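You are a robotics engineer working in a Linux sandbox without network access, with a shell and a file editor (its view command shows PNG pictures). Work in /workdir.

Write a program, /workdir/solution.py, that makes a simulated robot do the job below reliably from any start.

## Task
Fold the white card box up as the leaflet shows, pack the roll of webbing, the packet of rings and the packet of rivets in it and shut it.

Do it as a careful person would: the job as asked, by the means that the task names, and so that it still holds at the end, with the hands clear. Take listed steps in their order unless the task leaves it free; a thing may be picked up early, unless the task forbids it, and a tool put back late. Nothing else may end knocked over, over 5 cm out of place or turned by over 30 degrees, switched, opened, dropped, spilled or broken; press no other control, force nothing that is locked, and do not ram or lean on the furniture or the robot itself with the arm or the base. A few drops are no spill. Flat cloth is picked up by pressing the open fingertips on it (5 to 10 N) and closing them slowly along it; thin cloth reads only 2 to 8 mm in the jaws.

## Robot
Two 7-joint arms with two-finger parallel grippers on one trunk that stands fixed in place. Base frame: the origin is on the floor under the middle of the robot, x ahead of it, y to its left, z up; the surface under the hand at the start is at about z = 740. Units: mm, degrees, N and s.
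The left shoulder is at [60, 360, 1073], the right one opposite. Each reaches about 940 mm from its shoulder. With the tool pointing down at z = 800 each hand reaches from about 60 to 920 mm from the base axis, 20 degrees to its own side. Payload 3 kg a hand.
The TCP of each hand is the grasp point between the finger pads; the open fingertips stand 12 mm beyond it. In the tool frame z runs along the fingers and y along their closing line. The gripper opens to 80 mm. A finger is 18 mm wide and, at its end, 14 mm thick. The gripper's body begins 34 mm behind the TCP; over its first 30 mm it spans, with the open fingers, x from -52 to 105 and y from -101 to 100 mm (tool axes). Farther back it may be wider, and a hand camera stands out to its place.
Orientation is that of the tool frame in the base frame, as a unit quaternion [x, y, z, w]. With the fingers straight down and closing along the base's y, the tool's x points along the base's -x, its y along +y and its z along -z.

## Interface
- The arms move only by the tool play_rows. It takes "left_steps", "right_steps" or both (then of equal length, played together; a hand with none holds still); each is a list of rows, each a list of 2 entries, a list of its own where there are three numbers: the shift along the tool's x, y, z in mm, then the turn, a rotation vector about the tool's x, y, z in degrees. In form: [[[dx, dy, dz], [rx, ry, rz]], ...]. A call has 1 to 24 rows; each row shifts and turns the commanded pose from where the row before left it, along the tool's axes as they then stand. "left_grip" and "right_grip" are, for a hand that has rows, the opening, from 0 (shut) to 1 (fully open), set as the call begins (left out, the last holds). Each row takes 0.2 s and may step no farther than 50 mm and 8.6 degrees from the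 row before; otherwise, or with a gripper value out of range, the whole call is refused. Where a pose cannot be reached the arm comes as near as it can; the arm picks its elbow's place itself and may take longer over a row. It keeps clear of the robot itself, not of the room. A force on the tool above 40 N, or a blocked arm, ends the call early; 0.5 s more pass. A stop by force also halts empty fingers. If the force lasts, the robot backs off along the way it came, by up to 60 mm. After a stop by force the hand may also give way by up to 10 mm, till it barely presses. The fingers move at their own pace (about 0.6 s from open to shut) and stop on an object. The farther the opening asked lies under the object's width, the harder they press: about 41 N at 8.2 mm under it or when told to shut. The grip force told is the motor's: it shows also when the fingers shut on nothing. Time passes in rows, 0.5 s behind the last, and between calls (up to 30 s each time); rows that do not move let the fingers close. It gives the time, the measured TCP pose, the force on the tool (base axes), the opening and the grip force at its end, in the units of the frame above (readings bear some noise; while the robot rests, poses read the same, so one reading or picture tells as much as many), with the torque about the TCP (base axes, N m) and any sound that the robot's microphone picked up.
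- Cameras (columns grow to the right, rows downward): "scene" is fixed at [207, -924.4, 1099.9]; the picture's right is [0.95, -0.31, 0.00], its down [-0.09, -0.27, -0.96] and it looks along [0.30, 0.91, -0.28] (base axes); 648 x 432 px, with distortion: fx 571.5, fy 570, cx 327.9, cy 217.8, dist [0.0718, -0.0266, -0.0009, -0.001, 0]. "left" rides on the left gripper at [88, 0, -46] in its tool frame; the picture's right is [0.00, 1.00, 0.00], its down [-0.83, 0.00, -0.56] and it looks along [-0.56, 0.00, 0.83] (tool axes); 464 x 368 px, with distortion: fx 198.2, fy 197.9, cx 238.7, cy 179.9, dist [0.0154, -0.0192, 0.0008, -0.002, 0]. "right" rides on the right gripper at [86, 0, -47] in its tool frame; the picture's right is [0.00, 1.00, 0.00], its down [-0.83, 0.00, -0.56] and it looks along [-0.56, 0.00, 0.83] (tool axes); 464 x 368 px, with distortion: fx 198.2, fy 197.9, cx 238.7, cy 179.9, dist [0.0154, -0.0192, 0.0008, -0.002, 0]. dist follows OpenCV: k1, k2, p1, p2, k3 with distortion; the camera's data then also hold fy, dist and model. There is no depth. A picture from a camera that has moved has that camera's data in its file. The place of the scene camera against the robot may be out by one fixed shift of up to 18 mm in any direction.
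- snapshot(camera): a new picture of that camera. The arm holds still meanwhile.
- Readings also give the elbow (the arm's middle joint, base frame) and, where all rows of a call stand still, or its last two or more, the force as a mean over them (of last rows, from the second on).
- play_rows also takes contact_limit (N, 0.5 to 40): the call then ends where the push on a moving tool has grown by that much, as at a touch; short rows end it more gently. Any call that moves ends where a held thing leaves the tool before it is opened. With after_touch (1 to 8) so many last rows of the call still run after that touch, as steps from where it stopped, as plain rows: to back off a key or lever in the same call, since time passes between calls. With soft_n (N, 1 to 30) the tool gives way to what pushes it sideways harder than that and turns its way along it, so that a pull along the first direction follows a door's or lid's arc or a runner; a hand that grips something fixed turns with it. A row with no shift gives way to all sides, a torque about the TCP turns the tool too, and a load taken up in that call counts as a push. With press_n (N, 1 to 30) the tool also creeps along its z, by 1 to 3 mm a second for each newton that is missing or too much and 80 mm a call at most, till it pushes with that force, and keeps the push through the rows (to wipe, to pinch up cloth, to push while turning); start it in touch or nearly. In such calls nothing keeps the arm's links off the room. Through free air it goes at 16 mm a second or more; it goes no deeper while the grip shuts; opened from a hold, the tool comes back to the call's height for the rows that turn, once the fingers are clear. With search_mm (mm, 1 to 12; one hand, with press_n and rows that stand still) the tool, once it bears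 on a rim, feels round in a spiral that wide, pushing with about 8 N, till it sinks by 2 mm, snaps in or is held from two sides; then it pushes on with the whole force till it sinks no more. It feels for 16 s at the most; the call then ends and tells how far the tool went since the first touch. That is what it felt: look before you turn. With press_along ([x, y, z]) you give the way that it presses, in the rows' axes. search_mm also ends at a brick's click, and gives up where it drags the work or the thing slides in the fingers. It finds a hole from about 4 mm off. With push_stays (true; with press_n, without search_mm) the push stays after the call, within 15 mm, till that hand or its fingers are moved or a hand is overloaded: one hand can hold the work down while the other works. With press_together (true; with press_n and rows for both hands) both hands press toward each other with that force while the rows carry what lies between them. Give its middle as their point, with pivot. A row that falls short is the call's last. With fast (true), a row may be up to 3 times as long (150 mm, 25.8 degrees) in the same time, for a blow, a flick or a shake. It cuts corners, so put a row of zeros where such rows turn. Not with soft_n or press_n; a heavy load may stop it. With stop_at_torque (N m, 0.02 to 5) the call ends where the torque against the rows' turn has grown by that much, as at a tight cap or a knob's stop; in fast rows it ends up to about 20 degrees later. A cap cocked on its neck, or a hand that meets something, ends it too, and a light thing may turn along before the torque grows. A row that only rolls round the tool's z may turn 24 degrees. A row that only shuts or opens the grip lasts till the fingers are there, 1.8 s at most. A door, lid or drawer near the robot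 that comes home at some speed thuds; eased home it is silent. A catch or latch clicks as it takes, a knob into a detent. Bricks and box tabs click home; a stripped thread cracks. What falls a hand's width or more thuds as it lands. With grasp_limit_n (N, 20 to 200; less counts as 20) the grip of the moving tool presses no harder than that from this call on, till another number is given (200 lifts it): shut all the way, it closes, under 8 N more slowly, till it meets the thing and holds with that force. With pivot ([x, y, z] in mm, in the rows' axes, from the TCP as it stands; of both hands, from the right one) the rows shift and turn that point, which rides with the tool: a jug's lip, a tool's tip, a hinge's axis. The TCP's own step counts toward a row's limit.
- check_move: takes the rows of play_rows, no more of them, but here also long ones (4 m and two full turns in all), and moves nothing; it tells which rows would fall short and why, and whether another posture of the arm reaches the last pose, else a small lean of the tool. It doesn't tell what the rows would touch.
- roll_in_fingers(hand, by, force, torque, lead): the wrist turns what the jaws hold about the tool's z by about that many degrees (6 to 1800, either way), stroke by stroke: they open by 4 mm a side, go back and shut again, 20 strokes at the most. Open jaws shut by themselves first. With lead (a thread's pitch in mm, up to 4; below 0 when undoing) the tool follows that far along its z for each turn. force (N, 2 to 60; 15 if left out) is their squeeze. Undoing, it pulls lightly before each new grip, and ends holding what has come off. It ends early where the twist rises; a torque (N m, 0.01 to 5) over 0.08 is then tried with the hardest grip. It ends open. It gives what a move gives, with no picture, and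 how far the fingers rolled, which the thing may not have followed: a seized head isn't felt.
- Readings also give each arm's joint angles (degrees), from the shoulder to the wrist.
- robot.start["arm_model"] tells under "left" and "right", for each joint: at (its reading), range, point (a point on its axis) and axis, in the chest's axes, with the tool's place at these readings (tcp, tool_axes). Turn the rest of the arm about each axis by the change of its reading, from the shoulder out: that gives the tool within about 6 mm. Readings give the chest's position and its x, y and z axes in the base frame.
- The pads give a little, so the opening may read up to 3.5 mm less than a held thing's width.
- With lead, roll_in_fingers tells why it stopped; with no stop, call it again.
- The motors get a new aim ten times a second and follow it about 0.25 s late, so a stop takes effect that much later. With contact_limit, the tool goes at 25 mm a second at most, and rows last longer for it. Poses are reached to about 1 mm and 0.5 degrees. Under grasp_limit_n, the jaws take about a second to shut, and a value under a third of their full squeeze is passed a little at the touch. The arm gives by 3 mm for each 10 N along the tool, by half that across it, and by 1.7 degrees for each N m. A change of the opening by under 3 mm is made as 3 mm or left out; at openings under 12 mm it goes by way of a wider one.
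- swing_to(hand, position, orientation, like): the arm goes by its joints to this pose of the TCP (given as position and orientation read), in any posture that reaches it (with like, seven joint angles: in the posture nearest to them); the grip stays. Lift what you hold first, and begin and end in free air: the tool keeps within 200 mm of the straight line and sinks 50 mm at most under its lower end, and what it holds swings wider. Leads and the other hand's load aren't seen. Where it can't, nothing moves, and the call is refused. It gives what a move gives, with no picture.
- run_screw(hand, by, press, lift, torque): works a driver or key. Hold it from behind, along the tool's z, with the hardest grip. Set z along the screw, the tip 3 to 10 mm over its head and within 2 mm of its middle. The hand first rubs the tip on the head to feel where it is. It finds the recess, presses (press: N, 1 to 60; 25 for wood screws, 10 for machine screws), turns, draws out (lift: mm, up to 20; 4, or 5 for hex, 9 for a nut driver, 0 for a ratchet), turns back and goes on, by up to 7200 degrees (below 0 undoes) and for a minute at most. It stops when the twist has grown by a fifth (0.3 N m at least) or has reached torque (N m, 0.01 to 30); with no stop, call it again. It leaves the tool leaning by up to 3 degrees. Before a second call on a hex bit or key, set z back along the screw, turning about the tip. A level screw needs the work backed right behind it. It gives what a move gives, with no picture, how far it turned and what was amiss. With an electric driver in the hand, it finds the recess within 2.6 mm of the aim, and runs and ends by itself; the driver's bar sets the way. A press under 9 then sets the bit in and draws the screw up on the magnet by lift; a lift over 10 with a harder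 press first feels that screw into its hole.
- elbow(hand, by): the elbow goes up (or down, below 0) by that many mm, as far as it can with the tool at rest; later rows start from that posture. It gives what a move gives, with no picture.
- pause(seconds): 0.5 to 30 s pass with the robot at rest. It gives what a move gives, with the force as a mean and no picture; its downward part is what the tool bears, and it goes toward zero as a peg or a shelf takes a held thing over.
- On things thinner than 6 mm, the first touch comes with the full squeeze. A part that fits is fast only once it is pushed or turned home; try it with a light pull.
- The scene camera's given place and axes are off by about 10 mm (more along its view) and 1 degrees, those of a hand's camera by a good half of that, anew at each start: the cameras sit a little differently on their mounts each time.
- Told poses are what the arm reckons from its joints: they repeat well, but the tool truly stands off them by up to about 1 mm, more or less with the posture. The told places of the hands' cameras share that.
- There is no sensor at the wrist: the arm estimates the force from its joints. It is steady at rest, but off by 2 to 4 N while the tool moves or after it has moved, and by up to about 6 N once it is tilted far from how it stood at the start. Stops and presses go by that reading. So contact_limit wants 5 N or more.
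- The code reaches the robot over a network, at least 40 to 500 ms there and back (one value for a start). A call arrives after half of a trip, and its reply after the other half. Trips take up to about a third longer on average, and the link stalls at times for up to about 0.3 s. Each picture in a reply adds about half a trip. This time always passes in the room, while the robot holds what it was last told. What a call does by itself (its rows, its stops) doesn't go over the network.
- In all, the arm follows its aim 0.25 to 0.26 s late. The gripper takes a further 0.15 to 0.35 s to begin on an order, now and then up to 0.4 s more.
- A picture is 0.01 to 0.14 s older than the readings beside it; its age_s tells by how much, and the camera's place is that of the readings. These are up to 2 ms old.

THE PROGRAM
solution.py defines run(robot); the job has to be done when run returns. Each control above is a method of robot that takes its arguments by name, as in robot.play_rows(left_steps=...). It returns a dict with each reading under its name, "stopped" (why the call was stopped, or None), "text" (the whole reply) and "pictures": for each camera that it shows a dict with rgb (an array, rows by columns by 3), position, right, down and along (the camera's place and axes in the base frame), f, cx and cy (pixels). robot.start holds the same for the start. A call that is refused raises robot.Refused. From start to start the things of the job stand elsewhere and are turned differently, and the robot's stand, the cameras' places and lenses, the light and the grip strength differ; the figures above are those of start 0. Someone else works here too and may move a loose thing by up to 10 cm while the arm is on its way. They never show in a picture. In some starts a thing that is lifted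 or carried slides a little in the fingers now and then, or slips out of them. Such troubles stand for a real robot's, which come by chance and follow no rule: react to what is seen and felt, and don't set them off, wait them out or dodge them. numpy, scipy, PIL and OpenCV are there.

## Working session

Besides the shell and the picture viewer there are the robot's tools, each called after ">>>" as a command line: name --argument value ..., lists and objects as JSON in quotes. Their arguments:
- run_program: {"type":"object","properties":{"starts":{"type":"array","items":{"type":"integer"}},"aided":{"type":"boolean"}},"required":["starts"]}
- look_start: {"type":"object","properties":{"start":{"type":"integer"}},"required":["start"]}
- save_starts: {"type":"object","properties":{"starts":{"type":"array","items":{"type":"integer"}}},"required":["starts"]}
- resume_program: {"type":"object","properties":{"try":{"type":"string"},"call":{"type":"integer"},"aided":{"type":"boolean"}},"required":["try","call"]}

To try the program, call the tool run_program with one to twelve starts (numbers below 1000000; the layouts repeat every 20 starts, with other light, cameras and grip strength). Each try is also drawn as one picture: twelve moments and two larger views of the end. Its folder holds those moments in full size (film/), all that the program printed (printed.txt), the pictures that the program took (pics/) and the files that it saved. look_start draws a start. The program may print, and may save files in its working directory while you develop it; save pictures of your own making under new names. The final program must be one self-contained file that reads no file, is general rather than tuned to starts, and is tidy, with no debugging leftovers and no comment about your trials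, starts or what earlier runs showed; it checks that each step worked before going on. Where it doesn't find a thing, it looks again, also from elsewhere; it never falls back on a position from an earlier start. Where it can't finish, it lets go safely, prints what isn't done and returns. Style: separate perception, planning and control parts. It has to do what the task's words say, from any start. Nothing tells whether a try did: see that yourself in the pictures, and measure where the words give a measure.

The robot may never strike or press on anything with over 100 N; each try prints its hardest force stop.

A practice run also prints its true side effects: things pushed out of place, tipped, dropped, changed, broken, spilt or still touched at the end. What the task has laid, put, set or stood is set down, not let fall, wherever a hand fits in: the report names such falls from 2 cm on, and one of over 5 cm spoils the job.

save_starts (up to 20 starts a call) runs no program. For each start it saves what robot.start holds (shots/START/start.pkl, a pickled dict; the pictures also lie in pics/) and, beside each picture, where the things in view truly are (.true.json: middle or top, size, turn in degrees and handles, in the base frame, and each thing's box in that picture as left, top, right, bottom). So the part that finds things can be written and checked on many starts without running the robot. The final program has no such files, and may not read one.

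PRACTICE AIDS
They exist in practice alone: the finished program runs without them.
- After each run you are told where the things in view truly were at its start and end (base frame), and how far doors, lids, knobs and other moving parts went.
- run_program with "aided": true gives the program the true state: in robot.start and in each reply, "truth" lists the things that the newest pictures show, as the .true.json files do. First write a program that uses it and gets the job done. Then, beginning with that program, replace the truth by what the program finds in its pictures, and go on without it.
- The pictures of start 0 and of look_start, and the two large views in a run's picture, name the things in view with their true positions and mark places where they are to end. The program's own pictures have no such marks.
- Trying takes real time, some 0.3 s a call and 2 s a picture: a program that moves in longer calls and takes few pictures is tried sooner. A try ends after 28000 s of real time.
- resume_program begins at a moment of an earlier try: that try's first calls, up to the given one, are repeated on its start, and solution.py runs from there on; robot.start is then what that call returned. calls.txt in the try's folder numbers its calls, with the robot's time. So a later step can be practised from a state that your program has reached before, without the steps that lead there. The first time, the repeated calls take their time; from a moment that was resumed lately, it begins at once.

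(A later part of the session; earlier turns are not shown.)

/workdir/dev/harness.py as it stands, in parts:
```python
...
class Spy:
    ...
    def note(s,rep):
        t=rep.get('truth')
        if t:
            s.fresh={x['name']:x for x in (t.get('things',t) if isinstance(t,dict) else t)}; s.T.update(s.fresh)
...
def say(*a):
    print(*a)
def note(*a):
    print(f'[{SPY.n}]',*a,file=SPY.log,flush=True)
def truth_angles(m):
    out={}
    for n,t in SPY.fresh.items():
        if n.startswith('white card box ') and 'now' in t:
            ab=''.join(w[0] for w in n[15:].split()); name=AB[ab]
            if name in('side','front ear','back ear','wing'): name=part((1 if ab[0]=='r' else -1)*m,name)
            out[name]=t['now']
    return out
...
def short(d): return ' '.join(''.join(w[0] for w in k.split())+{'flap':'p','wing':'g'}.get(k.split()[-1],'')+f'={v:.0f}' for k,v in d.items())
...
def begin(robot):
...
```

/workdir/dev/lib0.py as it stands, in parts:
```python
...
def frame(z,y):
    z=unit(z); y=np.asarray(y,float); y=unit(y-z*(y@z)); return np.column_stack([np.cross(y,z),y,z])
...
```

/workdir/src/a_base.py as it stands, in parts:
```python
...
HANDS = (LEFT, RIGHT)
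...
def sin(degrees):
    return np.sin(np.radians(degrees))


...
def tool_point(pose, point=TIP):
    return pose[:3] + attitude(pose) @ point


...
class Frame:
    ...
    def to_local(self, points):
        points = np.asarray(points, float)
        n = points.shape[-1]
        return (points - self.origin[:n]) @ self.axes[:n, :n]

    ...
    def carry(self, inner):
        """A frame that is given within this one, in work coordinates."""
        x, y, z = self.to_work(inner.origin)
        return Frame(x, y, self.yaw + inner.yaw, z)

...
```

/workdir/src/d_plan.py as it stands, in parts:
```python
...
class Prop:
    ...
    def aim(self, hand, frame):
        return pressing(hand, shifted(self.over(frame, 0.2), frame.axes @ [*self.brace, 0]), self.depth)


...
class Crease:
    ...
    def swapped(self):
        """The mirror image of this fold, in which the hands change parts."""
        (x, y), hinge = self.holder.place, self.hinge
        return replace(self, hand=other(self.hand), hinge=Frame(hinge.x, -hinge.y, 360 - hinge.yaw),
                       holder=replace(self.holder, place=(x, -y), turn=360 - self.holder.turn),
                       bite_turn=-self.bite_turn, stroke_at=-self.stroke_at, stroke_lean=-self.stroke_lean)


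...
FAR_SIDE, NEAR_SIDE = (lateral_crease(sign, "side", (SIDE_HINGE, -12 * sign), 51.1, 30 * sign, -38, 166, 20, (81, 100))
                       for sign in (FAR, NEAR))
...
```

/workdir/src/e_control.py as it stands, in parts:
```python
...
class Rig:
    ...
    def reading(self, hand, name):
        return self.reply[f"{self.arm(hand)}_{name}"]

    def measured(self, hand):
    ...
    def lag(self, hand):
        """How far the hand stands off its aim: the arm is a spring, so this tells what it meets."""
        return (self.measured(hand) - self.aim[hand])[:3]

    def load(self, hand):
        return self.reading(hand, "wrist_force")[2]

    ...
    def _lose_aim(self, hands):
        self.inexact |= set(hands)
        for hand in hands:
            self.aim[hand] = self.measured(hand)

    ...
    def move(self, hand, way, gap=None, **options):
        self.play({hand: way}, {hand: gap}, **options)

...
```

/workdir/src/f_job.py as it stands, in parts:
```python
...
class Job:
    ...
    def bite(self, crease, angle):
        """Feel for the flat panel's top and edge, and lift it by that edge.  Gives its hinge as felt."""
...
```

```bash
cd /workdir && sed -n 270,530p src/f_job.py; cat src/g_run.py; cat dev/harness.py dev/d1.py dev/dl.py dev/build.sh dev/lg.sh dev/sub.py dev/pt.py
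```

```text
    def drag(self, goal):
        """Draw the flat blank along under the fingertips; it lags behind them by about a fifth."""
        rig, start = self.rig, self.box.frame
        self.clear_ground(plan_drag(self.site, start, goal))
        hand = hand_for(start)
        self.hold(hand, DRAG_PROP)
        self.box = Box(goal)
        rig.move(hand, [shifted(DRAG_PROP.aim(hand, goal), 0.2 * (goal.origin - start.origin))], mm=4)

    def draw_in_blank(self):
        goal = choose_first_place(self.site, self.box.frame)
        note('first place', goal)
        self.persist("drawing the flat box within reach", lambda: self.box.frame.distance(goal) < 15,
                     lambda: self.drag(goal), lambda: self.inspect(60))
        self.clear_ground([self.box.frame])

    def slide(self):
        """Take the box by its near side wall and slide it to the workplace."""
        rig = self.rig
        frames = plan_drag(self.site, self.box.frame, self.workplace)
        self.clear_ground(frames)
        hand = hand_for(Frame(y=frames[0].y + frames[-1].y))
        grips = [wall_grip(hand, frame) for frame in frames]
        self.approach(hand, grips[0], 44)
        rig.travel(hand, grips[0])
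        try:
            rig.grip(hand, 0, rows=6, grasp_limit_n=20)
            if rig.gap(hand) < 1:
                raise Trouble("the fingers missed the side wall")
            self.box = replace(self.box, frame=self.workplace)
            rig.move(hand, [shifted(grip, [0, 0, 1.5]) for grip in grips] + grips[-1:], mm=8, degrees=2)
        finally:
            rig.grip(hand, 44, grasp_limit_n=200)

    def settle(self):
        def placed():
            frame = self.box.frame
            return frame.distance(self.workplace) < 15 and abs(frame.yaw - self.workplace.yaw) < 4

        self.persist("sliding the box into place", placed, self.slide, self.inspect)
        self.clear_ground([self.box.frame])

    # ---- folding

    def take_stand(self, crease, pose, gap):
        """One hand holds the card, the other comes to a pose; the hand nearer the robot goes down first."""
        if crease.hinge.x < 0:
            self.approach(crease.hand, pose, gap)
            self.rig.travel(crease.hand, pose)
            self.rig.bear_down(other(crease.hand), crease.holder, self.box.frame)
        else:
            self.hold(other(crease.hand), crease.holder)
            self.rig.travel(crease.hand, pose, gap)

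    def bite(self, crease, angle):
        """Feel for the flat panel's top and edge, and lift it by that edge.  Gives its hinge as felt."""
        rig, hand, depth = self.rig, crease.hand, crease.depth
        above = 8 + depth * sin(max(angle, 0))
        hinge = self.box.frame.carry(crease.hinge)

        def pose(reach, z):
            return bite_pose(crease, hinge, reach, z)

        self.take_stand(crease, pose(depth - 18, above), 0)
        rig.work(hand, [pose(depth - 18, 0.3)], mm=2)
        hinge = replace(hinge, z=rig.lowest_tip(hand) - CARD + 0.2)
        if abs(hinge.z) > 2.2:
            raise Trouble(f"the {crease.name} does not lie where it was seen")
        rig.move(hand, [pose(depth - 18, above), pose(depth + 4, above), pose(depth + 4, 2.4)], mm=10)
        z = 0.9
        for _ in range(4):
            rig.work(hand, [pose(depth + 3, z)], mm=0.5)
            clearance = rig.lowest_tip(hand) - hinge.z
            if clearance < 1.0:
                break
            z -= min(0.6, clearance - 0.7)
        rig.work(hand, [pose(depth - BITE, (z + 0.8) / 2)], mm=1.5)
        resisted = (rig.lag(hand) @ hinge.axes)[0]
        note(f'bite {crease.name} dz {hinge.z:.2f} z {z:.1f} clear {clearance:.1f} then {rig.lowest_tip(hand) - hinge.z:.1f} resisted {resisted:.1f}')
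        if not 1.5 < resisted < BITE + 3:
            raise Trouble(f"the fingers did not meet the edge of the {crease.name}")
        hinge = hinge.carry(Frame(resisted - BITE + BITE_GIVE))
        arc, away = plan_bite(crease, hinge)
        rig.move(hand, arc)
        left = rig.lag(hand) @ hinge.axes @ [cos(crease.bite_to), 0, sin(crease.bite_to)]
        note(f'   left {left:.1f}')
        rig.work(hand, away, mm=10)
        if left < 1.5:
            raise Trouble(f"the {crease.name} slipped off the finger")
        return hinge

    def stroke(self, crease, peak):
        rig, hand, angle = self.rig, crease.hand, self.box.angle(crease.name)
        hinge = self.bite(crease, angle) if angle < BITE_BELOW else self.box.frame.carry(crease.hinge)
        way_in, over, way_out = plan_stroke(crease, hinge, angle, peak)
        if angle >= BITE_BELOW:
            self.take_stand(crease, way_in[0], 0)
        rig.move(hand, way_in)
        rig.work(hand, over)
        peek('peak')
        rig.wait(crease.dwell)
        rig.work(hand, way_out)

    def fold(self, crease):
        name, (least, most) = crease.name, crease.rest
        peaks = []

        def act():
            angle = self.box.angle(name)
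            peak = min(peaks[-1] + least + 2 - angle, 172) if peaks and angle > least - 15 else crease.peak
            self.stroke(crease, peak)
            peaks.append(peak)

        ears = family([name])[1:]
        guesses = [{name: a, **{ear: min(0, 150 - 2 * a) for ear in ears}} for a in range(0, 104, 3)]
        self.persist(f"folding the {name}", lambda: self.box.angle(name) >= least, act,
                     lambda: self.inspect(np.clip(crease.hinge.y, 0, 230), [guesses]))

    def fold_first_side(self):
        self.fold(NEAR_SIDE.swapped() if self.box.frame.yaw > 0 else NEAR_SIDE)

    def sweep_ears(self, end):
        rig, hand = self.rig, EAR_HAND[end]
        self.hold(other(hand), EAR_HOLDER[end])
        for sign in (FAR, NEAR):
            if self.box.angle(ear_name(sign, end)) < EAR_REST[0]:
                way_in, sweep = plan_ear(self.box.frame, sign, end, EAR_PEAK)
                rig.travel(hand, way_in[0], WIDE_OPEN)
                rig.move(hand, way_in[1:])
                rig.work(hand, sweep, mm=25)

    def fold_ears(self, end):
        names = [ear_name(sign, end) for sign in (FAR, NEAR)]
        unknowns = [[{crease.name: a} for a in range(66, 94, 3)] for crease in (FAR_SIDE, NEAR_SIDE)]
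        unknowns += [[{name: a} for a in range(-32, 112, 4)] for name in names]
        self.persist("turning the ears in", lambda: min(map(self.box.angle, names)) >= EAR_REST[0],
                     lambda: self.sweep_ears(end), lambda: self.inspect(0, unknowns))

    def latch(self, roll):
        """The palm presses the rim down and the fingers pinch the tabs over their slots, till they click."""
        rig, depth = self.rig, 9.0
        rig.work(RIGHT, [rig.aim[RIGHT]] * 3, 15)
        rig.work(RIGHT, [roll.astride(0)], mm=4)
        rig.work(RIGHT, [roll.astride(depth)], mm=2)
        for turn, force in enumerate((28, 29, 31, 32, 33, 33)):
            while rig.load(RIGHT) < force and depth < 17 and rig.clicks < 2:
                depth += np.clip((force - rig.load(RIGHT)) / 2.8, 0.6, 2)
                rig.work(RIGHT, [roll.astride(depth)], mm=0.7)
            if turn == 0:
                rig.work(RIGHT, [roll.astride(depth)] * 7, 8)
            else:
                rig.wait(3 * turn)
            fine(f'latch {depth:.1f}')
            if rig.clicks >= 2:
                break
        rig.work(RIGHT, [roll.astride(depth - 8)], mm=3)

    def roll_front(self):
        rig, frame = self.rig, self.box.frame
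        raised = sum(map(self.box.angle, FRONT_CREASES))
        roll = FrontRoll(self.bite(INNER_WALL, raised) if raised < BITE_BELOW else frame.carry(INNER_WALL.hinge))
        way = roll.raising() + roll.rolling() if raised < 135 else roll.catching()
        if raised >= BITE_BELOW:
            self.take_stand(INNER_WALL, at_height(way[0], TRAVEL_HEIGHT + 10), roll.GAP)
        rig.clicks = 0
        rig.move(RIGHT, way[:1], roll.GAP)
        rig.move(RIGHT, way[1:2])
        try:
            rig.work(RIGHT, way[2:], mm=4)
            fine('rolled')
            if rig.lag(RIGHT)[2] < 0.8:
                raise Trouble("the inner wall is not under the finger")
            for pose, gap in roll.pinching():
                rig.work(RIGHT, [(rig.aim[RIGHT] + pose) / 2, pose, pose], gap)
            self.latch(roll)
        finally:
            rig.work(RIGHT, [rig.aim[RIGHT]] * 5, WIDE_OPEN)

    def fold_front(self):
        guesses = [dict(zip(FRONT_CREASES, angles)) for angles in FRONT_STATES]
        self.persist("locking the front wall", lambda: self.box.angle("front wall") > 80 and self.box.angle("rim") > 60,
                     self.roll_front, lambda: self.inspect(-20, [guesses]))
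        self.box = self.box.bent({**guesses[-1], FAR_SIDE.name: 89, NEAR_SIDE.name: 89})

    def lid_angle(self):
        return sum(map(self.box.angle, LID_CREASES))

    def lift_lid(self):
        """Bend the back wall's crease by the flap, so that the lid stays up far enough to get behind it."""
        rig, way = self.rig, LidWay(self.box)
        start = max(0.0, way.slope)
        self.approach(LEFT, way.flap_grip(start), 44)
        rig.bear_down(RIGHT, RIM_HOLDER, self.box.frame)
        rig.travel(LEFT, way.flap_grip(start, 60))
        rig.move(LEFT, [way.flap_grip(start)], mm=10)
        try:
            rig.grip(LEFT, 0, rows=6, grasp_limit_n=20)
            if not 0.8 < rig.gap(LEFT) < 6:
                raise Trouble("the fingers missed the flap")
            rig.move(LEFT, [way.flap_grip(angle) for angle in np.linspace(start, way.LIFT, 20)])
            peek('top')
            rig.wait(10)
            rig.move(LEFT, [way.flap_grip(angle) for angle in np.linspace(way.LIFT, 22, 11)])
        finally:
            rig.grip(LEFT, 30, grasp_limit_n=200)
        rig.move(LEFT, [way.flap_grip(22, 70)], mm=12)

    def lay_lid_over(self, way):
        """One hand holds the box by its rim while the other brings the lid over; then it steers the flap in."""
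        rig = self.rig
        rig.bear_down(RIGHT, RIM_HOLDER, self.box.frame)
        raising = way.raising()
        rig.travel(LEFT, raising[0], 0, LID_HEADROOM)
        rig.work(LEFT, raising[1:], mm=7)
        peek('raised')
        rig.work(RIGHT, [rig.let_up(RIGHT), way.tucking(-108)], mm=8)
        rig.work(LEFT, way.lowering(52, 72))
        peek('72')
        rig.work(RIGHT, [way.tucking(-71.5)], mm=4)
        peek('pushed')
        rig.work(LEFT, way.lowering(72, 78.5))
        peek('tucked')
        rig.move(RIGHT, [way.tucking(-125)], mm=10)

    def close_lid(self):
        rig, way = self.rig, LidWay(self.box)
        self.stand_back()
        try:
            if self.lid_angle() < 165:
                self.lay_lid_over(way)
            else:
                rig.travel(LEFT, way.pushing(90, 78.5, 89), 0)
            for pose in way.lowering(78.5, 93):
                rig.work(LEFT, [pose])
                if rig.lag(LEFT)[2] > 5:
                    raise Trouble("something keeps the lid from going down")
            peek('down')
            rig.wait(20)
            rig.move(LEFT, [shifted(rig.aim[LEFT], [0, 0, 30])], mm=4)
        finally:
            rig.headroom = LID_HEADROOM

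    def inspect_lid(self):
        self.inspect(60, [[dict(zip(LID_CREASES, angles)) for angles in LID_STATES]])

    def check_shut(self):
        """A lid that looks shut from high up is looked at again from close by."""
        shut = fit_shut(self.view_from_above(0), self.box)
        self.is_shut = bool(shut and fit_shut(self.view_from_above(0, CLOSE_VIEW_HEIGHT), shut))
        peek('lid seen')
        if not self.is_shut:
            self.inspect_lid()

    def shut(self):
        self.persist("lifting the lid", lambda: LidWay(self.box).slope > 8, self.lift_lid, self.inspect_lid)
        self.persist("shutting the lid", lambda: self.is_shut, self.close_lid, self.check_shut)


def steps(job):
    """The job in order.  Before each fold the box is brought back to the workplace if it has left it."""
    def in_place(action, *arguments):
        return lambda: (job.settle(), action(*arguments))

    return [
        ("finding the box", job.find_work),
        ("drawing the box within reach", job.draw_in_blank),
        ("folding the near side", job.fold_first_side),
        ("folding the far side", in_place(job.fold, FAR_SIDE)),
        ("turning the front ears in", in_place(job.fold_ears, FRONT)),
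        ("turning the back ears in", in_place(job.fold_ears, BACK)),
        ("locking the front wall", in_place(job.fold_front)),
        *((f"folding the {crease.name}", in_place(job.fold, crease)) for crease in (*WINGS, FLAP)),
        *((f"packing the {goods.name}", in_place(job.pack, goods)) for goods in GOODS),
        ("checking the packing", job.check_packing),
        ("shutting the lid", in_place(job.shut)),
    ]


def run(robot):
    job = Job(robot)
    plan = steps(job)
    for number, (_, action) in enumerate(plan):
        try:
            action()
        except (GiveUp, Trouble) as failure:
            print(f"Gave up: {failure}.  Not done: {', '.join(name for name, _ in plan[number:])}.")
            break
    else:
        print("The box is folded, packed and shut.")
    job.withdraw()


# ---- development harness
import pickle, time
np.set_printoptions(precision=1, suppress=True, linewidth=200)
AB={'ls':'side','rs':'side','lfe':'front ear','rfe':'front ear','lbe':'back ear','rbe':'back ear','llw':'wing','rlw':'wing','fw':'front wall','wt':'rim','iw':'inner wall','bw':'back wall','l':'lid','lf':'flap'}
class Spy:
    def __init__(s,robot): s.r=robot; s.start=robot.start; s.Refused=robot.Refused; s.n=0; s.T={}; s.fresh={}; s.pic=None; s.note(robot.start); s.log=open('log.txt','w'); s.old={}
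    def note(s,rep):
        t=rep.get('truth')
        if t:
            s.fresh={x['name']:x for x in (t.get('things',t) if isinstance(t,dict) else t)}; s.T.update(s.fresh)
    def __getattr__(s,k):
        def call(**a):
            rep=getattr(s.r,k)(**a); s.n+=1; s.note(rep)
            if k=='snapshot': s.pic=rep['pictures'][a['camera']]
            if rep.get('stopped') and 'contact_limit' not in a or 'short by' in rep['text']:
                import traceback; st=[f.name for f in traceback.extract_stack() if f.name not in('call','_call','_ask','play','move','<lambda>','persist','<module>','run','run_path','_run_code','_run_module_code','_run_module_as_main')]
                m=re.search(r'.*short by.*',rep['text']); say(f'[{s.n}] STOP',st[-3:],str(rep['stopped'] or m.group())[:140])
            for l in rep['text'].splitlines():
                if 'leant' in l or 'thud' in l: say(f'[{s.n}]',l)
            return rep
        return call
def say(*a):
    print(*a)
def note(*a):
    print(f'[{SPY.n}]',*a,file=SPY.log,flush=True)
def truth_angles(m):
    out={}
    for n,t in SPY.fresh.items():
        if n.startswith('white card box ') and 'now' in t:
            ab=''.join(w[0] for w in n[15:].split()); name=AB[ab]
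            if name in('side','front ear','back ear','wing'): name=part((1 if ab[0]=='r' else -1)*m,name)
            out[name]=t['now']
    return out
def truth_frame(m):
    t=SPY.fresh.get('white card box')
    return t and Frame(t['centre'][0],t['centre'][1]*m,wrap(t['yaw']*m,180))
def short(d): return ' '.join(''.join(w[0] for w in k.split())+{'flap':'p','wing':'g'}.get(k.split()[-1],'')+f'={v:.0f}' for k,v in d.items())
def peek(tag=''):
    SPY.snapshot(camera='scene'); a={k:round(v) for k,v in truth_angles(JOB.rig.mirror).items()}; f=truth_frame(JOB.rig.mirror)
    note('  peek',tag,short({k:v for k,v in a.items() if SPY.old.get(k,0)!=v}),f and f'box {f.x:.0f} {f.y:.0f} {f.yaw:.0f}',*[f'{h[0]} lag{JOB.rig.lag(h)} F{np.array(JOB.rig.reading(h,"wrist_force"))}' for h in HANDS if JOB.rig.aim[h][2]<100]); SPY.old.update(a)
_look=Rig.look
def look(s,hand):
    v=_look(s,hand); a=s.arm(hand)
    pickle.dump(dict(pic=SPY.pic,pose=s.measured(hand),gap=s.gap(hand),mirror=s.mirror,arm=a,mount=s.mounts[a].copy(),truth=SPY.fresh,angles=truth_angles(s.mirror),
                     box=JOB.box and (JOB.box.frame.x,JOB.box.frame.y,JOB.box.frame.yaw,JOB.box.angles)),open(f'v{SPY.n:03d}.pkl','wb'))
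    return v
Rig.look=look
_inspect=Job.inspect
def inspect(s,*a,**k):
    before=s.box.angles; old=dict(SPY.old); v=_inspect(s,*a,**k); f=s.box.frame; t=truth_frame(s.rig.mirror); A=truth_angles(s.rig.mirror); SPY.old.update({k:round(v) for k,v in A.items()})
    note(f'inspect t={s.rig.reply["time"]:.0f} box {f.x:.1f} {f.y:.1f} {f.yaw:.1f}',t and f'err {f.x-t.x:.1f} {f.y-t.y:.1f} {f.yaw-t.yaw:.1f}','| est',short({k:v for k,v in s.box.angles.items() if before.get(k)!=v}),'| true',short({k:v for k,v in A.items() if abs(v-old.get(k,0))>1.5}))
    if s.packed: note('    goods',*[f'{g.name[-6:]} {s.box.frame.to_local(p.frame.origin)[:2]} {wrap(p.frame.yaw-f.yaw,180):.0f} h{p.goods.height} m{p.misfit:.1f}' for g,p in s.places.items()])
    checkpoint(s); return v
Job.inspect=inspect
def checkpoint(s):
    pickle.dump(dict(mirror=s.rig.mirror,mounts=s.rig.mounts,aim=s.rig.aim,packed=[GOODS.index(g) for g in s.packed],box=(s.box.frame.x,s.box.frame.y,s.box.frame.yaw,s.box.angles),
        loose={GOODS.index(g):(v.frame.x,v.frame.y,v.frame.yaw) for g,v in s.places.items()},
        site=s.site and (s.site._room.clip(-120,250).astype(np.float16),s.site._support.clip(-120,250).astype(np.float16))),open(f'c{SPY.n:03d}.pkl','wb'))
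def begin(robot):
    global SPY,JOB
    SPY=Spy(robot); JOB=j=Job(SPY)
    if 'STATE' in globals():
        import base64,zlib; c=pickle.loads(zlib.decompress(base64.b64decode(STATE))); SPY.n=c['n']
        j.rig.mirror=c['mirror']; j.rig.mounts=c['mounts']; j.rig.aim=c['aim']; j.rig.inexact=set(); j.box=Box(Frame(*c['box'][:3]),c['box'][3])
        j.packed={GOODS[i] for i in c.get('packed',[])}
        j.places={GOODS[i]:Sighting(GOODS[i],Frame(*v),1) for i,v in c['loose'].items()}
        j.site=Site.__new__(Site); j.site.map=TableMap([]); j.site._room,j.site._support=[x.astype(float) for x in c['site']]; j.workplace=choose_workplace(j.site)
        if 'left_position' not in robot.start: j.rig.reply=robot.pause(seconds=.5); SPY.n+=1
    return j
def run(robot):
    j=begin(robot); plan=steps(j)
    for name,action in plan[globals().get('FIRST',0):]:
        note('==',name); t=time.time()
        try: action()
        except (GiveUp,Trouble) as e: say('END',name,type(e).__name__,e); break
        if name.startswith('finding'): checkpoint(j); f=j.box.frame; note('found',np.array([f.x,f.y,f.yaw]),j.workplace,'mirror',j.rig.mirror)
    else: say('DONE')
    j.withdraw()
def fine(tag=''):
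    rig=JOB.rig; SPY.snapshot(camera='scene'); a=truth_angles(rig.mirror); f,r,i=[a.get(k,np.nan) for k in('front wall','rim','inner wall')]
    t=51*heading(f)+7*heading(f+r)+53*heading(f+r+i); b=SPY.fresh.get('white card box',{})
    note(f'{tag:14s} fw {f:.1f} r {r:.1f} iw {i:.1f} tab {-t[0]:.1f} {t[1]+1.4:.1f} s {a.get("near side",0):.0f} {a.get("far side",0):.0f} tilt {b.get("tilt")} gap {rig.gap(RIGHT)} g {rig.reading(RIGHT,"gripper_force")} clicks {rig.clicks}',
         *[f'{h[0]} lag{rig.lag(h)} F{np.array(rig.reading(h,"wrist_force"))}' for h in HANDS if rig.aim[h][2]<100])
#!/bin/bash
# build.sh [driver.py [checkpoint.pkl [first step]]]
cd /workdir; cat src/[a-g]_*.py > solution.py
if [ -n "$1" ]; then cat dev/harness.py dev/dl.py >> solution.py
 if [ -n "$2" ]; then python3 - "$2" >> solution.py <<'P'
import sys,pickle,zlib,base64,re
c=pickle.load(open(sys.argv[1],'rb')); c['n']=int(re.findall(r'c(\d+)\.pkl',sys.argv[1])[0])
print('STATE=',base64.b64encode(zlib.compress(pickle.dumps(c))))
P
 fi
 [ -n "$3" ] && echo "FIRST=$3" >> solution.py
 cat dev/$1 >> solution.py
fi
python3 -m py_compile solution.py
#!/bin/bash
cd /workdir; for d in $(ls -d runs/* | tail -${1:-1}); do echo "== $d"; grep -v -e straighten -e '  ->' $d/log.txt; done
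def sub(f,a,b,n=1):
    s=open(f).read(); assert s.count(a)>=1,(f,a); open(f,'w').write(s.replace(a,b) if n==0 else s.replace(a,b,n))
def between(f,a,b,new):
    s=open(f).read(); i=s.index(a); k=s.index(b,i+1) if b else len(s); open(f,'w').write(s[:i]+new+s[k:])
A,B,V,P,C,J,G=['/workdir/src/'+n+'.py' for n in('a_base','b_model','c_percept','d_plan','e_control','f_job','g_run')]
import pickle,sys,time,json,numpy as np
np.set_printoptions(precision=2,suppress=True,linewidth=200)
def load(*names):
    ns={'__name__':'sol'}; import types; m=types.ModuleType('sol'); sys.modules['sol']=m
    exec(compile(''.join(open(f'/workdir/src/{n}.py').read() for n in names),'sol','exec'),m.__dict__); return m
S=load('a_base','b_model','c_percept')
from scipy.spatial.transform import Rotation as Rot
def pose_of(rep,k,m=1):
    M=np.diag([1.,m,1]); p=M@np.array(rep[k+'_position'],float)-[0,0,740]; R=M@Rot.from_quat(rep[k+'_orientation']).as_matrix()@M
    u=-R[:,2]; t=np.hypot(*u[:2]); l=u[:2]/max(t,1e-9)*np.degrees(np.arctan2(t,u[2]))
    x=S.rotation([-l[1],l[0],0]).T@R[:,0]; return np.r_[p,S.bearing(x),l]
def view(f,mounts,m=1):
    p,t,rep=pickle.load(open(f,'rb'))
    if 'left_position' not in rep:
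        n=f.split('/')[-1][:-4]; k='left' if n[0]=='l' or n[1]=='L' else 'right'
        R=np.array([p['right'],p['down'],p['along']]).T@np.array([[0,1,0],[-.828,0,-.561],[-.561,0,.828]])
        rep={k+'_position':p['position']-R@[86,0,-46],k+'_orientation':Rot.from_matrix(R).as_quat(),k+'_finger_gap':80 if n in('l1','r1','cL0','cF0') else 0}
    else: k=min(('left','right'),key=lambda k:np.linalg.norm(np.array(rep[k+'_position'])-p['position']))
    v=S.View(p,pose_of(rep,k,m),rep[k+'_finger_gap'],m,mounts[k]); v.truth={x['name']:x for x in (t.get('things',t) if isinstance(t,dict) else t or [])}; return v
def draw(v,box=None,sc=2,reach=3):
    import cv2
    im=v.rgb.copy(); im[~v.usable]*=.5; im=cv2.resize(im.astype(np.uint8),None,fx=sc,fy=sc,interpolation=cv2.INTER_CUBIC)
    if box:
        for c in box.slabs().values(): cv2.polylines(im,[(((v.project(c[1])+.5)*sc-.5)*16).astype(np.int32)],True,(0,120,255),1,cv2.LINE_AA,4)
        for p in S.match_outline(v,box,reach).found: cv2.circle(im,tuple(((p+.5)*sc-.5).round().astype(int)),1,(255,0,0),-1)
    return im
def save(ims,cols,name='a'):
    from PIL import Image
    h,w=ims[0].shape[:2]; G=np.zeros((h*((len(ims)+cols-1)//cols),w*cols,3),np.uint8)
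    for k,i in enumerate(ims): G[k//cols*h:k//cols*h+i.shape[0],k%cols*w:k%cols*w+i.shape[1]]=i
    Image.fromarray(G).save(f'/workdir/view/{name}.png')
def vload(f):
    d=pickle.load(open(f,'rb')); v=S.View(d['pic'],d['pose'],d['gap'],d['mirror'],d['mount']); v.d=d
    v.box=d['box'] and S.Box(S.Frame(*d['box'][:3]),d['box'][3]); v.true=d['angles']; return v
```

```bash
cd /workdir && python3 -c "
import pickle,pprint
s=pickle.load(open('shots/0/start.pkl','rb')); print(s.keys()); pprint.pprint(s['arm_model'],width=200)
"; ls shots runs | tail -50; for d in runs/074*; do echo == $d; grep -v -e straighten -e '  ->' $d/log.txt | sed 's/np.float64//g' | cut -c1-200 | head -50; done
```

```text
dict_keys(['stopped', 'text', 'time', 'left_position', 'left_orientation', 'left_wrist_force', 'left_ft_torque', 'left_finger_gap', 'left_gripper_force', 'left_joint angles', 'left_elbow', 'right_position', 'right_orientation', 'right_wrist_force', 'right_ft_torque', 'right_finger_gap', 'right_gripper_force', 'right_joint angles', 'right_elbow', 'chest position', 'chest axes', 'pictures', 'arm_model'])
{'left': {'at': [20.45, -0.99, 5.69, 129.74, 0.13, 51.27, 26.08],
          'axis': [[0.0, 0.0, -1.0], [0.3493, 0.937, 0.0], [0.0163, -0.0061, -0.9999], [0.4404, 0.8978, 0.0017], [-0.7006, 0.3425, 0.6259], [0.4392, 0.8984, 0.0], [0.0003, -0.0001, 1.0]],
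          'point': [[60.0, 360.0, 0.0], [60.0, 360.0, 0.0], [54.9, 361.9, 316.0], [128.9, 325.6, 317.4], [444.3, 171.2, 141.4], [444.3, 171.2, 141.4], [523.3, 132.6, 34.3]],
          'range': [[-164.0, 164.0], [-99.0, 99.0], [-164.0, 164.0], [6.0, 174.0], [-164.0, 164.0], [-33.0, 179.0], [-209.0, 119.0]],
          'slides': [False, False, False, False, False, False, False],
          'tcp': [523.3, 132.6, -65.7],
          'tool_axes': [[-1.0, -0.0005, 0.0003], [-0.0005, 1.0, 0.0001], [-0.0003, 0.0001, -1.0]]},
 'right': {'at': [3.47, -16.13, 4.73, 137.32, 1.53, 58.72, 7.16],
           'axis': [[0.0, 0.0, 1.0], [-0.0604, 0.9982, 0.0], [-0.2773, -0.0168, 0.9606], [-0.1393, 0.99, -0.0229], [0.8483, 0.1073, -0.5185], [-0.1256, 0.9921, -0.0001], [0.0007, 0.0, -1.0]],
           'point': [[60.0, -360.0, 0.0], [60.0, -360.0, 0.0], [-27.6, -365.3, 303.6], [50.8, -353.7, 326.4], [418.7, -305.0, 197.8], [418.7, -305.0, 197.8], [506.1, -293.9, 90.9]],
           'range': [[-164.0, 164.0], [-99.0, 99.0], [-164.0, 164.0], [6.0, 174.0], [-164.0, 164.0], [-33.0, 179.0], [-209.0, 119.0]],
           'slides': [False, False, False, False, False, False, False],
           'tcp': [506.1, -293.9, -9.1],
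           'tool_axes': [[-1.0, -0.0009, -0.0007], [-0.0009, 1.0, 0.0], [0.0007, 0.0, -1.0]]}}
053_start4
054_start4
055_start4
056_start4
057_start4
058_start4
059_start4
060_start4
061_start4
062_start4
063_start4
064_start4
065_start4
066_start4
067_start4
068_start4
069_start4
070_start4
071_start4
072_start4
073_start4
074_start13
074_start19
074_start5
074_start6
075_start5
076_start5
077_start5

shots:
0
1
10
11
12
13
14
15
16
17
18
19
2
3
4
5
6
7
8
9
== runs/074_start13
[0] == finding the box
[20] found [ 480.9 -235.2   10.3] Frame(x=410, y=-105.0, yaw=-10.0, z=0.0) mirror 1
[20] == drawing the box within reach
[20] first place Frame(x=(480.94340094979356), y=(-115.22253226519132), yaw=(10.318645531055953), z=0.0)
[23] approach 0.8 [0.8 1.1 0. ] -0.1
[35] inspect t=62 box 480.3 -233.5 10.3 err 0.3 1.5 0.3 | est  | true 
[37] approach 0.81 [1.2 0.6 0. ] -0.1
[49] inspect t=82 box 480.6 -226.8 10.1 err 0.6 1.2 0.1 | est  | true 
[51] approach 0.87 [0.9 0.1 0. ] -0.1
[63] inspect t=102 box 480.8 -220.4 10.1 err -0.2 0.6 0.1 | est  | true 
[65] approach 0.83 [1.  0.6 0. ] -0.1
[77] inspect t=121 box 481.0 -218.3 10.0 err 0.0 0.7 0.0 | est  | true 
== runs/074_start19
[0] == finding the box
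[20] found [676.8 -31.3  23.9] Frame(x=610, y=-105.0, yaw=-5.0, z=0.0) mirror 1
[20] == drawing the box within reach
[20] first place Frame(x=(676.7652148174334), y=(-31.32979569952139), yaw=(23.85008670348616), z=0.0)
[27] picked roll of webbing 51.5 52 Frame(x=(611.9402355486861), y=(-277.38427120854135), yaw=(3.0357829935501117), z=0.0) 0.4
[33] == folding the near side
[35] approach 0.93 [-0.1  0.1  0. ] -0.2
[42] bite near side dz 0.20 z 0.9 clear 0.7 then 1.1 resisted 3.1
[43]    left 2.4
[48]   peek peak ns=150 nfe=-38 nbe=-38 box 685 -29 27 l lag[3.7 1.4 7.2] F[ 3.1  0.9 10.9] r lag[ 0.5 -0.1  8.9] F[-7.2 -2.1 18. ]
[56] inspect t=131 box 681.5 -28.8 26.5 err -2.5 0.2 -0.5 | est ns=91 nfe=-36 nbe=-36 | true ns=91 nbe=-27 nfe=-24
[56] == folding the far side
[58] approach 0.86 [0.  1.2 0. ] -0.1
[67] approach 0.61 [-1.3 -0.1  0. ] -0.3
[75] bite far side dz 0.23 z 0.4 clear 0.2 then 1.7 resisted 4.3
[76]    left 5.2
[81]   peek peak fs=149 ffe=-35 ns=90 fbe=-34 box 607 -108 -7 l lag[ 0.4 -1.7  7.3] F[-3.5  0.  13.7] r lag[ 3.9 -0.1 10.4] F[ 4.8 -1.5 20.4]
[91] inspect t=231 box 605.4 -106.0 -6.7 err -1.6 1.0 0.3 | est fs=91 ffe=-24 fbe=-28 | true fs=91 fbe=-28 ffe=-25
[91] == turning the front ears in
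[94] approach 0.88 [ 1.  -1.2  0. ] -0.1
[110] inspect t=285 box 605.9 -105.4 -6.7 err -1.1 1.6 0.3 | est ns=89 nfe=85 fs=88 ffe=81 | true fs=88 ffe=83 nfe=86
[113] approach 0.77 [ 1.2 -1.5  0. ] 0.1
[125] inspect t=325 box 605.4 -105.6 -6.7 err -1.6 1.4 0.3 | est ns=89 nfe=85 fs=88 ffe=86 | true ffe=87
[125] == turning the back ears in
[127] approach 0.94 [0.4 0.7 0. ] 0.1
[144] inspect t=378 box 605.5 -105.9 -7.0 err -1.5 1.1 0.0 | est ns=88 nbe=86 fs=89 fbe=83 | true fbe=82 nbe=85
[144] == locking the front wall
[147] approach 0.67 [ 1.4 -1.2  0. ] 0.1
[154] bite inner wall dz -0.07 z 0.9 clear 0.2 then 0.2 resisted 4.6
[155]    left 1.4
[162] inspect t=416 box 606.3 -103.6 -7.1 err -0.7 1.4 -0.1 | est fw=-1 r=6 iw=25 | true r=5 iw=24
[165] approach 0.69 [ 0.8 -1.2  0. ] 0.1
[174] rolled         fw 90.3 r 17.9 iw 102.3 tab 48.1 32.1 s 88 89 tilt 0 gap 55.7 g 0.1 clicks 0 l lag[ 2.9 -0.7  7.1] F[-1.3  0.5 16.5] r lag[1.7 1.6 2.3] F[ 0.3 -0.3  6.6]
[191] latch 13.6     fw 90.5 r 57.4 iw 120.6 tab 7.8 3.1 s 90 90 tilt 0 gap 10.0 g 11.0 clicks 0 l lag[ 2.4 -1.2  7.1] F[ 0.2 -0.7 14.7] r lag[ 3.6 -0.5 12.5] F[ 0.7 -1.4 26.8]
[195] latch 15.5     fw 90.5 r 60.8 iw 118.6 tab 6.7 2.8 s 90 90 tilt 0 gap 9.3 g 7.9 clicks 0 l lag[ 2.4 -1.1  7.1] F[ 0.4 -0.8 14.6] r lag[ 4.  -0.6 14.1] F[-0.3 -1.8 29.4]
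[199] latch 16.7     fw 90.0 r 68.7 iw 111.3 tab 6.5 1.9 s 90 90 tilt 0 gap 9.3 g 7.9 clicks 0 l lag[ 2.4 -1.1  7.1] F[ 0.  -0.3 14.9] r lag[ 4.1 -0.6 14.3] F[ 0.7 -3.  29.2]
[202] latch 17.7     fw 89.6 r 80.2 iw 100.2 tab 6.5 0.6 s 90 90 tilt 0 gap 9.3 g 8.3 clicks 2 l lag[ 2.3 -1.   7.1] F[ 0.1 -0.1 14.8] r lag[ 4.3 -0.5 14.2] F[ 0.2 -3.3 31.4]
[214] inspect t=511 box 606.8 -103.8 -6.8 err -0.2 1.2 0.2 | est fw=89 r=80 iw=100 | true r=79 ffe=90 iw=100 fw=90 nfe=90 ns=90
[214] == folding the far wing
[217] approach 0.81 [-1.  -0.9  0. ] -0.2
[227] inspect t=537 box 607.1 -105.2 -6.7 err 1.1 -0.2 0.3 | est fwg=2 | true 
[229] approach 0.85 [-2.2  1.1  0. ] -0.3
[239] inspect t=559 box 606.3 -104.6 -6.7 err 0.3 0.4 0.3 | est fwg=2 | true 
[241] approach 0.84 [-1.7  0.2  0. ] -0.3
[251] inspect t=582 box 606.2 -104.8 -6.7 err 0.2 0.2 0.3 | est fwg=1 | true 
[253] approach 0.8 [-1.6  0.6  0. ] -0.2
[263] inspect t=605 box 606.1 -104.6 -6.6 err 0.1 0.4 0.4 | est fwg=2 | true 
== runs/074_start5
[0] == finding the box
[20] found [439.9  -9.7  12.5] Frame(x=350, y=-90.0, yaw=-5.0, z=0.0) mirror 1
[20] == drawing the box within reach
[20] first place Frame(x=(439.91810038451075), y=(-9.73960479329622), yaw=(12.500531271581362), z=0.0)
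[27] picked roll of webbing 53.1 52 Frame(x=(362.2732346257357), y=(-282.8562178962995), yaw=(1.9494275988862566), z=0.0) 0.4
[53] picked roll of webbing 53.1 52 Frame(x=(418.6923756285511), y=(-335.6046823022397), yaw=(3.9745407962409587), z=0.0) 0.4
[74] picked roll of webbing 51.8 52 Frame(x=(496.540123246245), y=(14.403646277525922), yaw=(0.6913728298321498), z=0.0) 0.4
[80] == folding the near side
[88] approach 0.99 [-0.6  2.4  0. ] -0.1
[96] bite near side dz 0.27 z 0.9 clear 0.7 then 0.6 resisted 3.4
[97]    left -0.3
[105] inspect t=181 box 442.7 -7.4 13.2 err 0.7 1.6 0.2 | est ns=9 nfe=0 nbe=2 | true ns=12
[107] approach 0.98 [-1.6  1.4  0. ] -0.1
[115] bite near side dz 0.24 z 0.9 clear 0.8 then 0.3 resisted 4.4
[116]    left -1.8
[124] inspect t=226 box 444.2 -6.8 13.7 err 0.2 2.2 0.7 | est ns=14 nfe=1 nbe=3 | true ns=18
[126] approach 0.98 [-1.3  0.8  0. ] 0.0
[134] bite near side dz 0.24 z 0.9 clear 0.8 then 0.8 resisted 3.3
[135]    left -2.4
[143] inspect t=270 box 446.5 -6.3 14.0 err 0.5 1.7 0.0 | est ns=15 nfe=-0 nbe=3 | true 
[145] approach 0.99 [-1.6  0.7  0. ] 0.0
[153] bite near side dz 0.14 z 0.9 clear 0.5 then 0.3 resisted 4.1
[154]    left -2.4
[162] inspect t=315 box 448.3 -5.4 14.5 err 0.3 1.6 0.5 | est ns=12 nfe=1 nbe=3 | true 
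== runs/074_start6
[0] == finding the box
[20] found [396.2 -13.6 -25.3] Frame(x=355, y=-105.0, yaw=-5.0, z=0.0) mirror 1
[20] == drawing the box within reach
[20] first place Frame(x=(396.19373119519605), y=(-13.559634022673354), yaw=(-25.287069666918907), z=0.0)
[27] picked roll of webbing 51.5 52 Frame(x=(352.8488680440217), y=(-340.34918948471125), yaw=(2.103788187601511), z=0.0) 0.9
[44] picked packet of rings 45.2 46 Frame(x=(509.3728834002612), y=(-335.44364774098455), yaw=(-51.527172153803924), z=0.0) 0.4
[50] == folding the near side
[58] approach 0.93 [ 0.7 -0.5  0. ] 0.1
[65] bite near side dz -0.36 z 0.9 clear 0.8 then 0.7 resisted 5.1
[66]    left 0.4
[74] inspect t=138 box 398.5 -13.8 -25.9 err 1.5 1.2 0.1 | est ns=10 nfe=1 nbe=1 | true ns=12
[76] approach 0.92 [ 0.5 -1.6  0. ] 0.2
[84] bite near side dz -0.26 z 0.5 clear -0.0 then -0.1 resisted 4.4
[85]    left -1.5
[93] inspect t=183 box 400.6 -15.0 -26.3 err 1.6 1.0 -0.3 | est ns=19 nfe=0 nbe=1 | true ns=20
[95] approach 0.98 [-0.1 -0.1  0. ] -0.1
[102]   peek peak ns=154 nbe=-48 nfe=-56 box 401 -16 -27 l lag[-2.7  0.4  6.9] F[-12.    6.5  22.8] r lag[2.4 0.9 7.3] F[ 3.6 -1.1 13. ]
[111] inspect t=242 box 402.4 -15.5 -27.2 err 1.4 1.5 -0.2 | est ns=92 nfe=-31 nbe=-27 | true ns=92 nbe=-26 nfe=-31
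[111] == folding the far side
[114] approach 0.86 [-0.8 -0.6  0. ] -0.2
[124] approach 0.59 [-2.   0.2  0. ] -0.1
[131] bite far side dz -0.04 z 0.9 clear 0.7 then 2.6 resisted 3.7
[132]    left 5.2
[137]   peek peak fs=153 ffe=-47 ns=90 fbe=-52 box 352 -107 -6 l lag[-1.7 -2.2  6.7] F[-3.3  2.9 19.4] r lag[ 2.5 -0.1  8. ] F[ 5.7 -2.3 23.6]
[147] inspect t=350 box 352.0 -106.6 -5.6 err 0.0 -0.6 0.4 | est fs=91 ffe=-25 fbe=-30 | true fs=92 fbe=-30 ffe=-25
[147] == turning the front ears in
[150] approach 0.78 [0.9 0.2 0. ] -0.0
[166] inspect t=401 box 351.6 -105.4 -5.6 err -0.4 0.6 0.4 | est ns=89 nfe=-30 fs=88 ffe=83 | true fs=89 ffe=84
[169] approach 0.72 [ 0.9 -0.2  0. ] -0.0
[180] inspect t=431 box 351.0 -104.8 -5.5 err 0.0 0.2 0.5 | est ns=89 nfe=-30 fs=88 ffe=83 | true 
[184] approach 0.73 [1. 0. 0.] -0.0
[195] inspect t=464 box 350.6 -103.2 -5.5 err -0.4 0.8 0.5 | est ns=89 nfe=-30 fs=88 ffe=83 | true 
[199] approach 0.69 [ 0.8 -0.2  0. ] -0.0
[210] inspect t=497 box 350.0 -101.8 -5.5 err 0.0 0.2 -0.5 | est ns=89 nfe=-30 fs=88 ffe=84 | true 
```

```bash
cd /workdir && cat > dev/d3.py <<'E'
def st(tag,hinge):
    rig=JOB.rig; SPY.snapshot(camera='scene'); a=truth_angles(rig.mirror); t=SPY.fresh.get('white card box',{})
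    note(tag,short({k:v for k,v in a.items() if abs(v)>.6}),t.get('centre'),t.get('tilt'),*[f'{h[0]} lag{rig.lag(h)@hinge.axes} F{np.array(rig.reading(h,"wrist_force"))@hinge.axes}' for h in HANDS if rig.aim[h][2]<100], 'tip',hinge.to_local(tool_point(rig.measured(HAND),np.array([0,-14*sin(CR.bite_turn),12]))))
_pb=plan_bite
def plan_bite(crease,hinge):
    global HAND,CR
    HAND,CR=crease.hand,crease
    arc,away=_pb(crease,hinge); h0=JOB.box.frame.carry(crease.hinge)
    st('pushed',h0)
    for k in range(0,len(arc)-1,2):
        JOB.rig.move(HAND,arc[k:k+2]); st(f'a{3*k+6}',h0)
    return arc[-1:],away
def run(robot):
    j=begin(robot); j.rig._lose_aim(HANDS)
    try: j.bite(NEAR_SIDE.swapped(),0)
    except Trouble as e: say(e)
E
bash dev/build.sh d3.py runs/074_start5/c020.pkl; sed -n 76,84p runs/074_start5/calls.txt | cut -c1-150
```

```text
76 125.9 s play_rows
77 127.8 s play_rows
78 129.8 s play_rows
79 131.1 s play_rows
80 131.1 s snapshot
81 132.2 s play_rows
82 133.0 s swing_to
83 135.0 s play_rows
84 136.3 s swing_to
```

>>> resume_program --try "074_start5" --call 79 --aided true

```text
start 5: the program ran to its end; ended at 172 s after 37 calls; force stops 1, the hardest at 40 N; side effects: set box is still touched; picture: runs/078_start5/film.png
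truly, at the start (base frame, mm): white card box middle [440.0, -10.0, 741.0], turned 12.0 degrees; roll of webbing middle [361.0, -285.0, 750.0], turned 133.0 degrees; white card box inside top [440.0, -9.0, 743.0], turned 12.0 degrees; packet of rings middle [471.0, -335.0, 750.0], turned -102.0 degrees; packet of rivets middle [576.0, 431.0, 750.0], turned 141.0 degrees; white card box right back ear middle [531.0, 124.0, 741.0], turned to 0.0 degrees (shut 90.0, open 0.0); leaflet middle [742.0, 150.0, 873.0], turned -101.0 degrees; white card box inner wall middle [476.0, -176.0, 741.0], turned to -0.0 degrees (shut 90.0, open 0.0); white card box right lid wing middle [497.0, 230.0, 741.0], turned to 0.0 degrees (shut 90.0, open 0.0); white card box back wall middle [416.0, 99.0, 741.0], turned to -0.0 degrees (shut 90.0, open 0.0); white card box right side middle [555.0, 15.0, 741.0], turned to 0.0 degrees (shut 90.0, open 0.0); white card box wall top middle [470.0, -148.0, 741.0], turned to -0.0 degrees (shut 90.0, open 0.0); white card box lid middle [393.0, 204.0, 741.0], turned to 0.0 degrees (shut 90.0, open 0.0); white card box right front ear middle [579.0, -95.0, 741.0], turned to -0.0 degrees (shut 90.0, open 0.0); white card box front wall middle [464.0, -120.0, 741.0], turned to -0.0 degrees (shut 90.0, open 0.0); stapler arm middle [850.0, -381.0, 781.0], turned to -0.0 degrees (shut 0.0, open 9.0)
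truly, at the end (base frame, mm): white card box middle [444.0, -9.0, 741.0], turned 13.0 degrees; roll of webbing middle [548.0, 321.0, 750.0], turned 123.0 degrees; white card box inside top [443.0, -8.0, 743.0], turned 13.0 degrees; packet of rings middle [471.0, -335.0, 750.0], turned -102.0 degrees; packet of rivets middle [576.0, 431.0, 750.0], turned 141.0 degrees; white card box left side middle [331.0, -36.0, 748.0], turned to 13.6 degrees (shut 90.0, open 0.0); white card box back wall middle [418.0, 100.0, 741.0], turned to 0.1 degrees (shut 90.0, open 0.0); white card box right side middle [558.0, 18.0, 742.0], turned to 0.2 degrees (shut 90.0, open 0.0); white card box right back ear middle [532.0, 126.0, 742.0], turned to 0.1 degrees (shut 90.0, open 0.0); white card box left front ear middle [357.0, -146.0, 748.0], turned to 0.0 degrees (shut 90.0, open 0.0); white card box left back ear middle [305.0, 73.0, 747.0], turned to 0.1 degrees (shut 90.0, open 0.0); white card box front wall middle [470.0, -119.0, 742.0], turned to 0.0 degrees (shut 90.0, open 0.0); white card box right front ear middle [584.0, -92.0, 742.0], turned to 0.0 degrees (shut 90.0, open 0.0); white card box wall top middle [476.0, -147.0, 742.0], turned to -0.0 degrees (shut 90.0, open 0.0); white card box lid middle [393.0, 204.0, 742.0], turned to -0.1 degrees (shut 90.0, open 0.0); white card box right lid wing middle [497.0, 232.0, 742.0], turned to 0.0 degrees (shut 90.0, open 0.0)
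truly, parts that move: white card box right back ear turns from 90 (shut) to 0 (open) degrees: 0 at the start, 0 to 0.1 on the way, 0.1 at the end; white card box inner wall turns from 90 (shut) to 0 (open) degrees: -0 at the start, -0 to -0 on the way, -0 at the end; white card box right lid wing turns from 90 (shut) to 0 (open) degrees: 0 at the start, 0 to 0 on the way, 0 at the end; white card box back wall turns from 90 (shut) to 0 (open) degrees: -0 at the start, -0 to 0.1 on the way, 0.1 at the end; white card box right side turns from 90 (shut) to 0 (open) degrees: 0 at the start, 0 to 0.2 on the way, 0.2 at the end; white card box wall top turns from 90 (shut) to 0 (open) degrees: -0 at the start, -0 to -0 on the way, -0 at the end; white card box lid turns from 90 (shut) to 0 (open) degrees: 0 at the start, -0.1 to 0 on the way, -0.1 at the end; white card box right front ear turns from 90 (shut) to 0 (open) degrees: -0 at the start, -0 to -0 on the way, 0 at the end
the near side slipped off the finger
```

```bash
cd /workdir && bash dev/lg.sh 1 | sed 's/np.float64//g' | cut -c1-220
```

```text
== runs/078_start5
[28] approach 0.99 [-0.5  2.5  0. ] -0.1
[36] bite near side dz 0.25 z 0.9 clear 0.5 then 0.6 resisted 3.3
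[37] pushed  [442.0, -10.0, 741.0] 0 l lag[-4.6  1.2  7.6] F[-5.1  1.3 14.3] r lag[ 3.3  0.3 -0.1] F[11.3  1.6  2.3] tip [47.5  0.3  0.9]
[39] a6 ns=3 [444.0, -9.0, 741.0] 0 l lag[-5.8  0.8  7.6] F[-7.3  0.9 13. ] r lag[ 4.5  1.7 -2.2] F[12.   3.8 -1.6] tip [44.9  1.8  3.5]
[41] a12 ns=9 [444.0, -9.0, 741.0] 0 l lag[-6.1  0.8  7.6] F[-7.7  0.8 13. ] r lag[ 3.9  1.6 -1.7] F[10.1  2.5 -1.2] tip [43.6  1.7  8.5]
[43] a18 ns=13 [445.0, -9.0, 741.0] 0 l lag[-6.1  0.8  7.6] F[-7.8  0.9 12.8] r lag[ 4.4  1.9 -2.5] F[10.4  2.6 -2.1] tip [43.   2.  12.2]
[45] a24 ns=19 [445.0, -9.0, 741.0] 0 l lag[-6.2  0.6  7.6] F[-8.4  0.7 12.6] r lag[ 4.6  1.6 -1.8] F[11.   2.8 -1.8] tip [41.5  1.7 17.1]
[47] a30 ns=24 [445.0, -9.0, 741.0] 0 l lag[-6.3  0.6  7.6] F[-8.3  0.7 12.7] r lag[ 4.6  1.7 -1.8] F[11.8  2.5 -0.7] tip [39.4  1.8 21.4]
[49] a36 ns=30 [445.0, -9.0, 741.0] 0 l lag[-6.4  0.5  7.6] F[-8.9  0.5 12.1] r lag[ 4.5  1.6 -0.7] F[12.   4.3  0.9] tip [36.9  1.7 26.4]
[51] a42 ns=33 [445.0, -9.0, 741.0] 0 l lag[-6.4  0.5  7.6] F[-8.9  0.6 12.4] r lag[ 6.1  1.5 -2.4] F[12.7  5.5  1.8] tip [35.6  1.6 28.3]
[53] a48 ns=33 [445.0, -9.0, 741.0] 0 l lag[-6.9  0.4  7.5] F[-9.   0.4 12.5] r lag[ 9.3  1.4 -5.7] F[12.5  5.3  2. ] tip [35.6  1.5 28.3]
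[55] a54 ns=33 [445.0, -9.0, 741.0] 0 l lag[-6.9  0.4  7.5] F[-8.9  0.3 12.7] r lag[12.7  1.3 -8.5] F[12.5  5.2  2.2] tip [35.5  1.4 28.4]
[56]    left -0.2
```

```bash
cd /workdir && sed -i 's/    note(tag,short/    note(rig.reply["text"][:700] if tag in("a48","a36") else "");note(tag,short/' dev/d3.py && bash dev/build.sh d3.py runs/074_start5/c020.pkl; ls runs/078_start5 runs/078_start5/pics | head -70; tail -12 runs/078_start5/calls.txt
```

```text
runs/078_start5:
calls.txt
film
film.png
log.txt
pics
printed.txt
solution.py
v028.pkl

runs/078_start5/pics:
110_right.json
110_right.png
121_scene.json
121_scene.png
123_scene.json
123_scene.png
125_scene.json
125_scene.png
127_scene.json
127_scene.png
129_scene.json
129_scene.png
131_scene.json
131_scene.png
133_scene.json
133_scene.png
135_scene.json
135_scene.png
137_scene.json
137_scene.png
139_scene.json
139_scene.png
105 164.7 s play_rows
106 164.8 s snapshot
107 165.9 s play_rows
108 166.0 s snapshot
109 167.0 s play_rows
110 167.1 s snapshot
111 168.2 s play_rows
112 168.3 s snapshot
113 169.3 s play_rows
114 169.4 s snapshot
115 170.3 s play_rows
116 171.9 s play_rows
```

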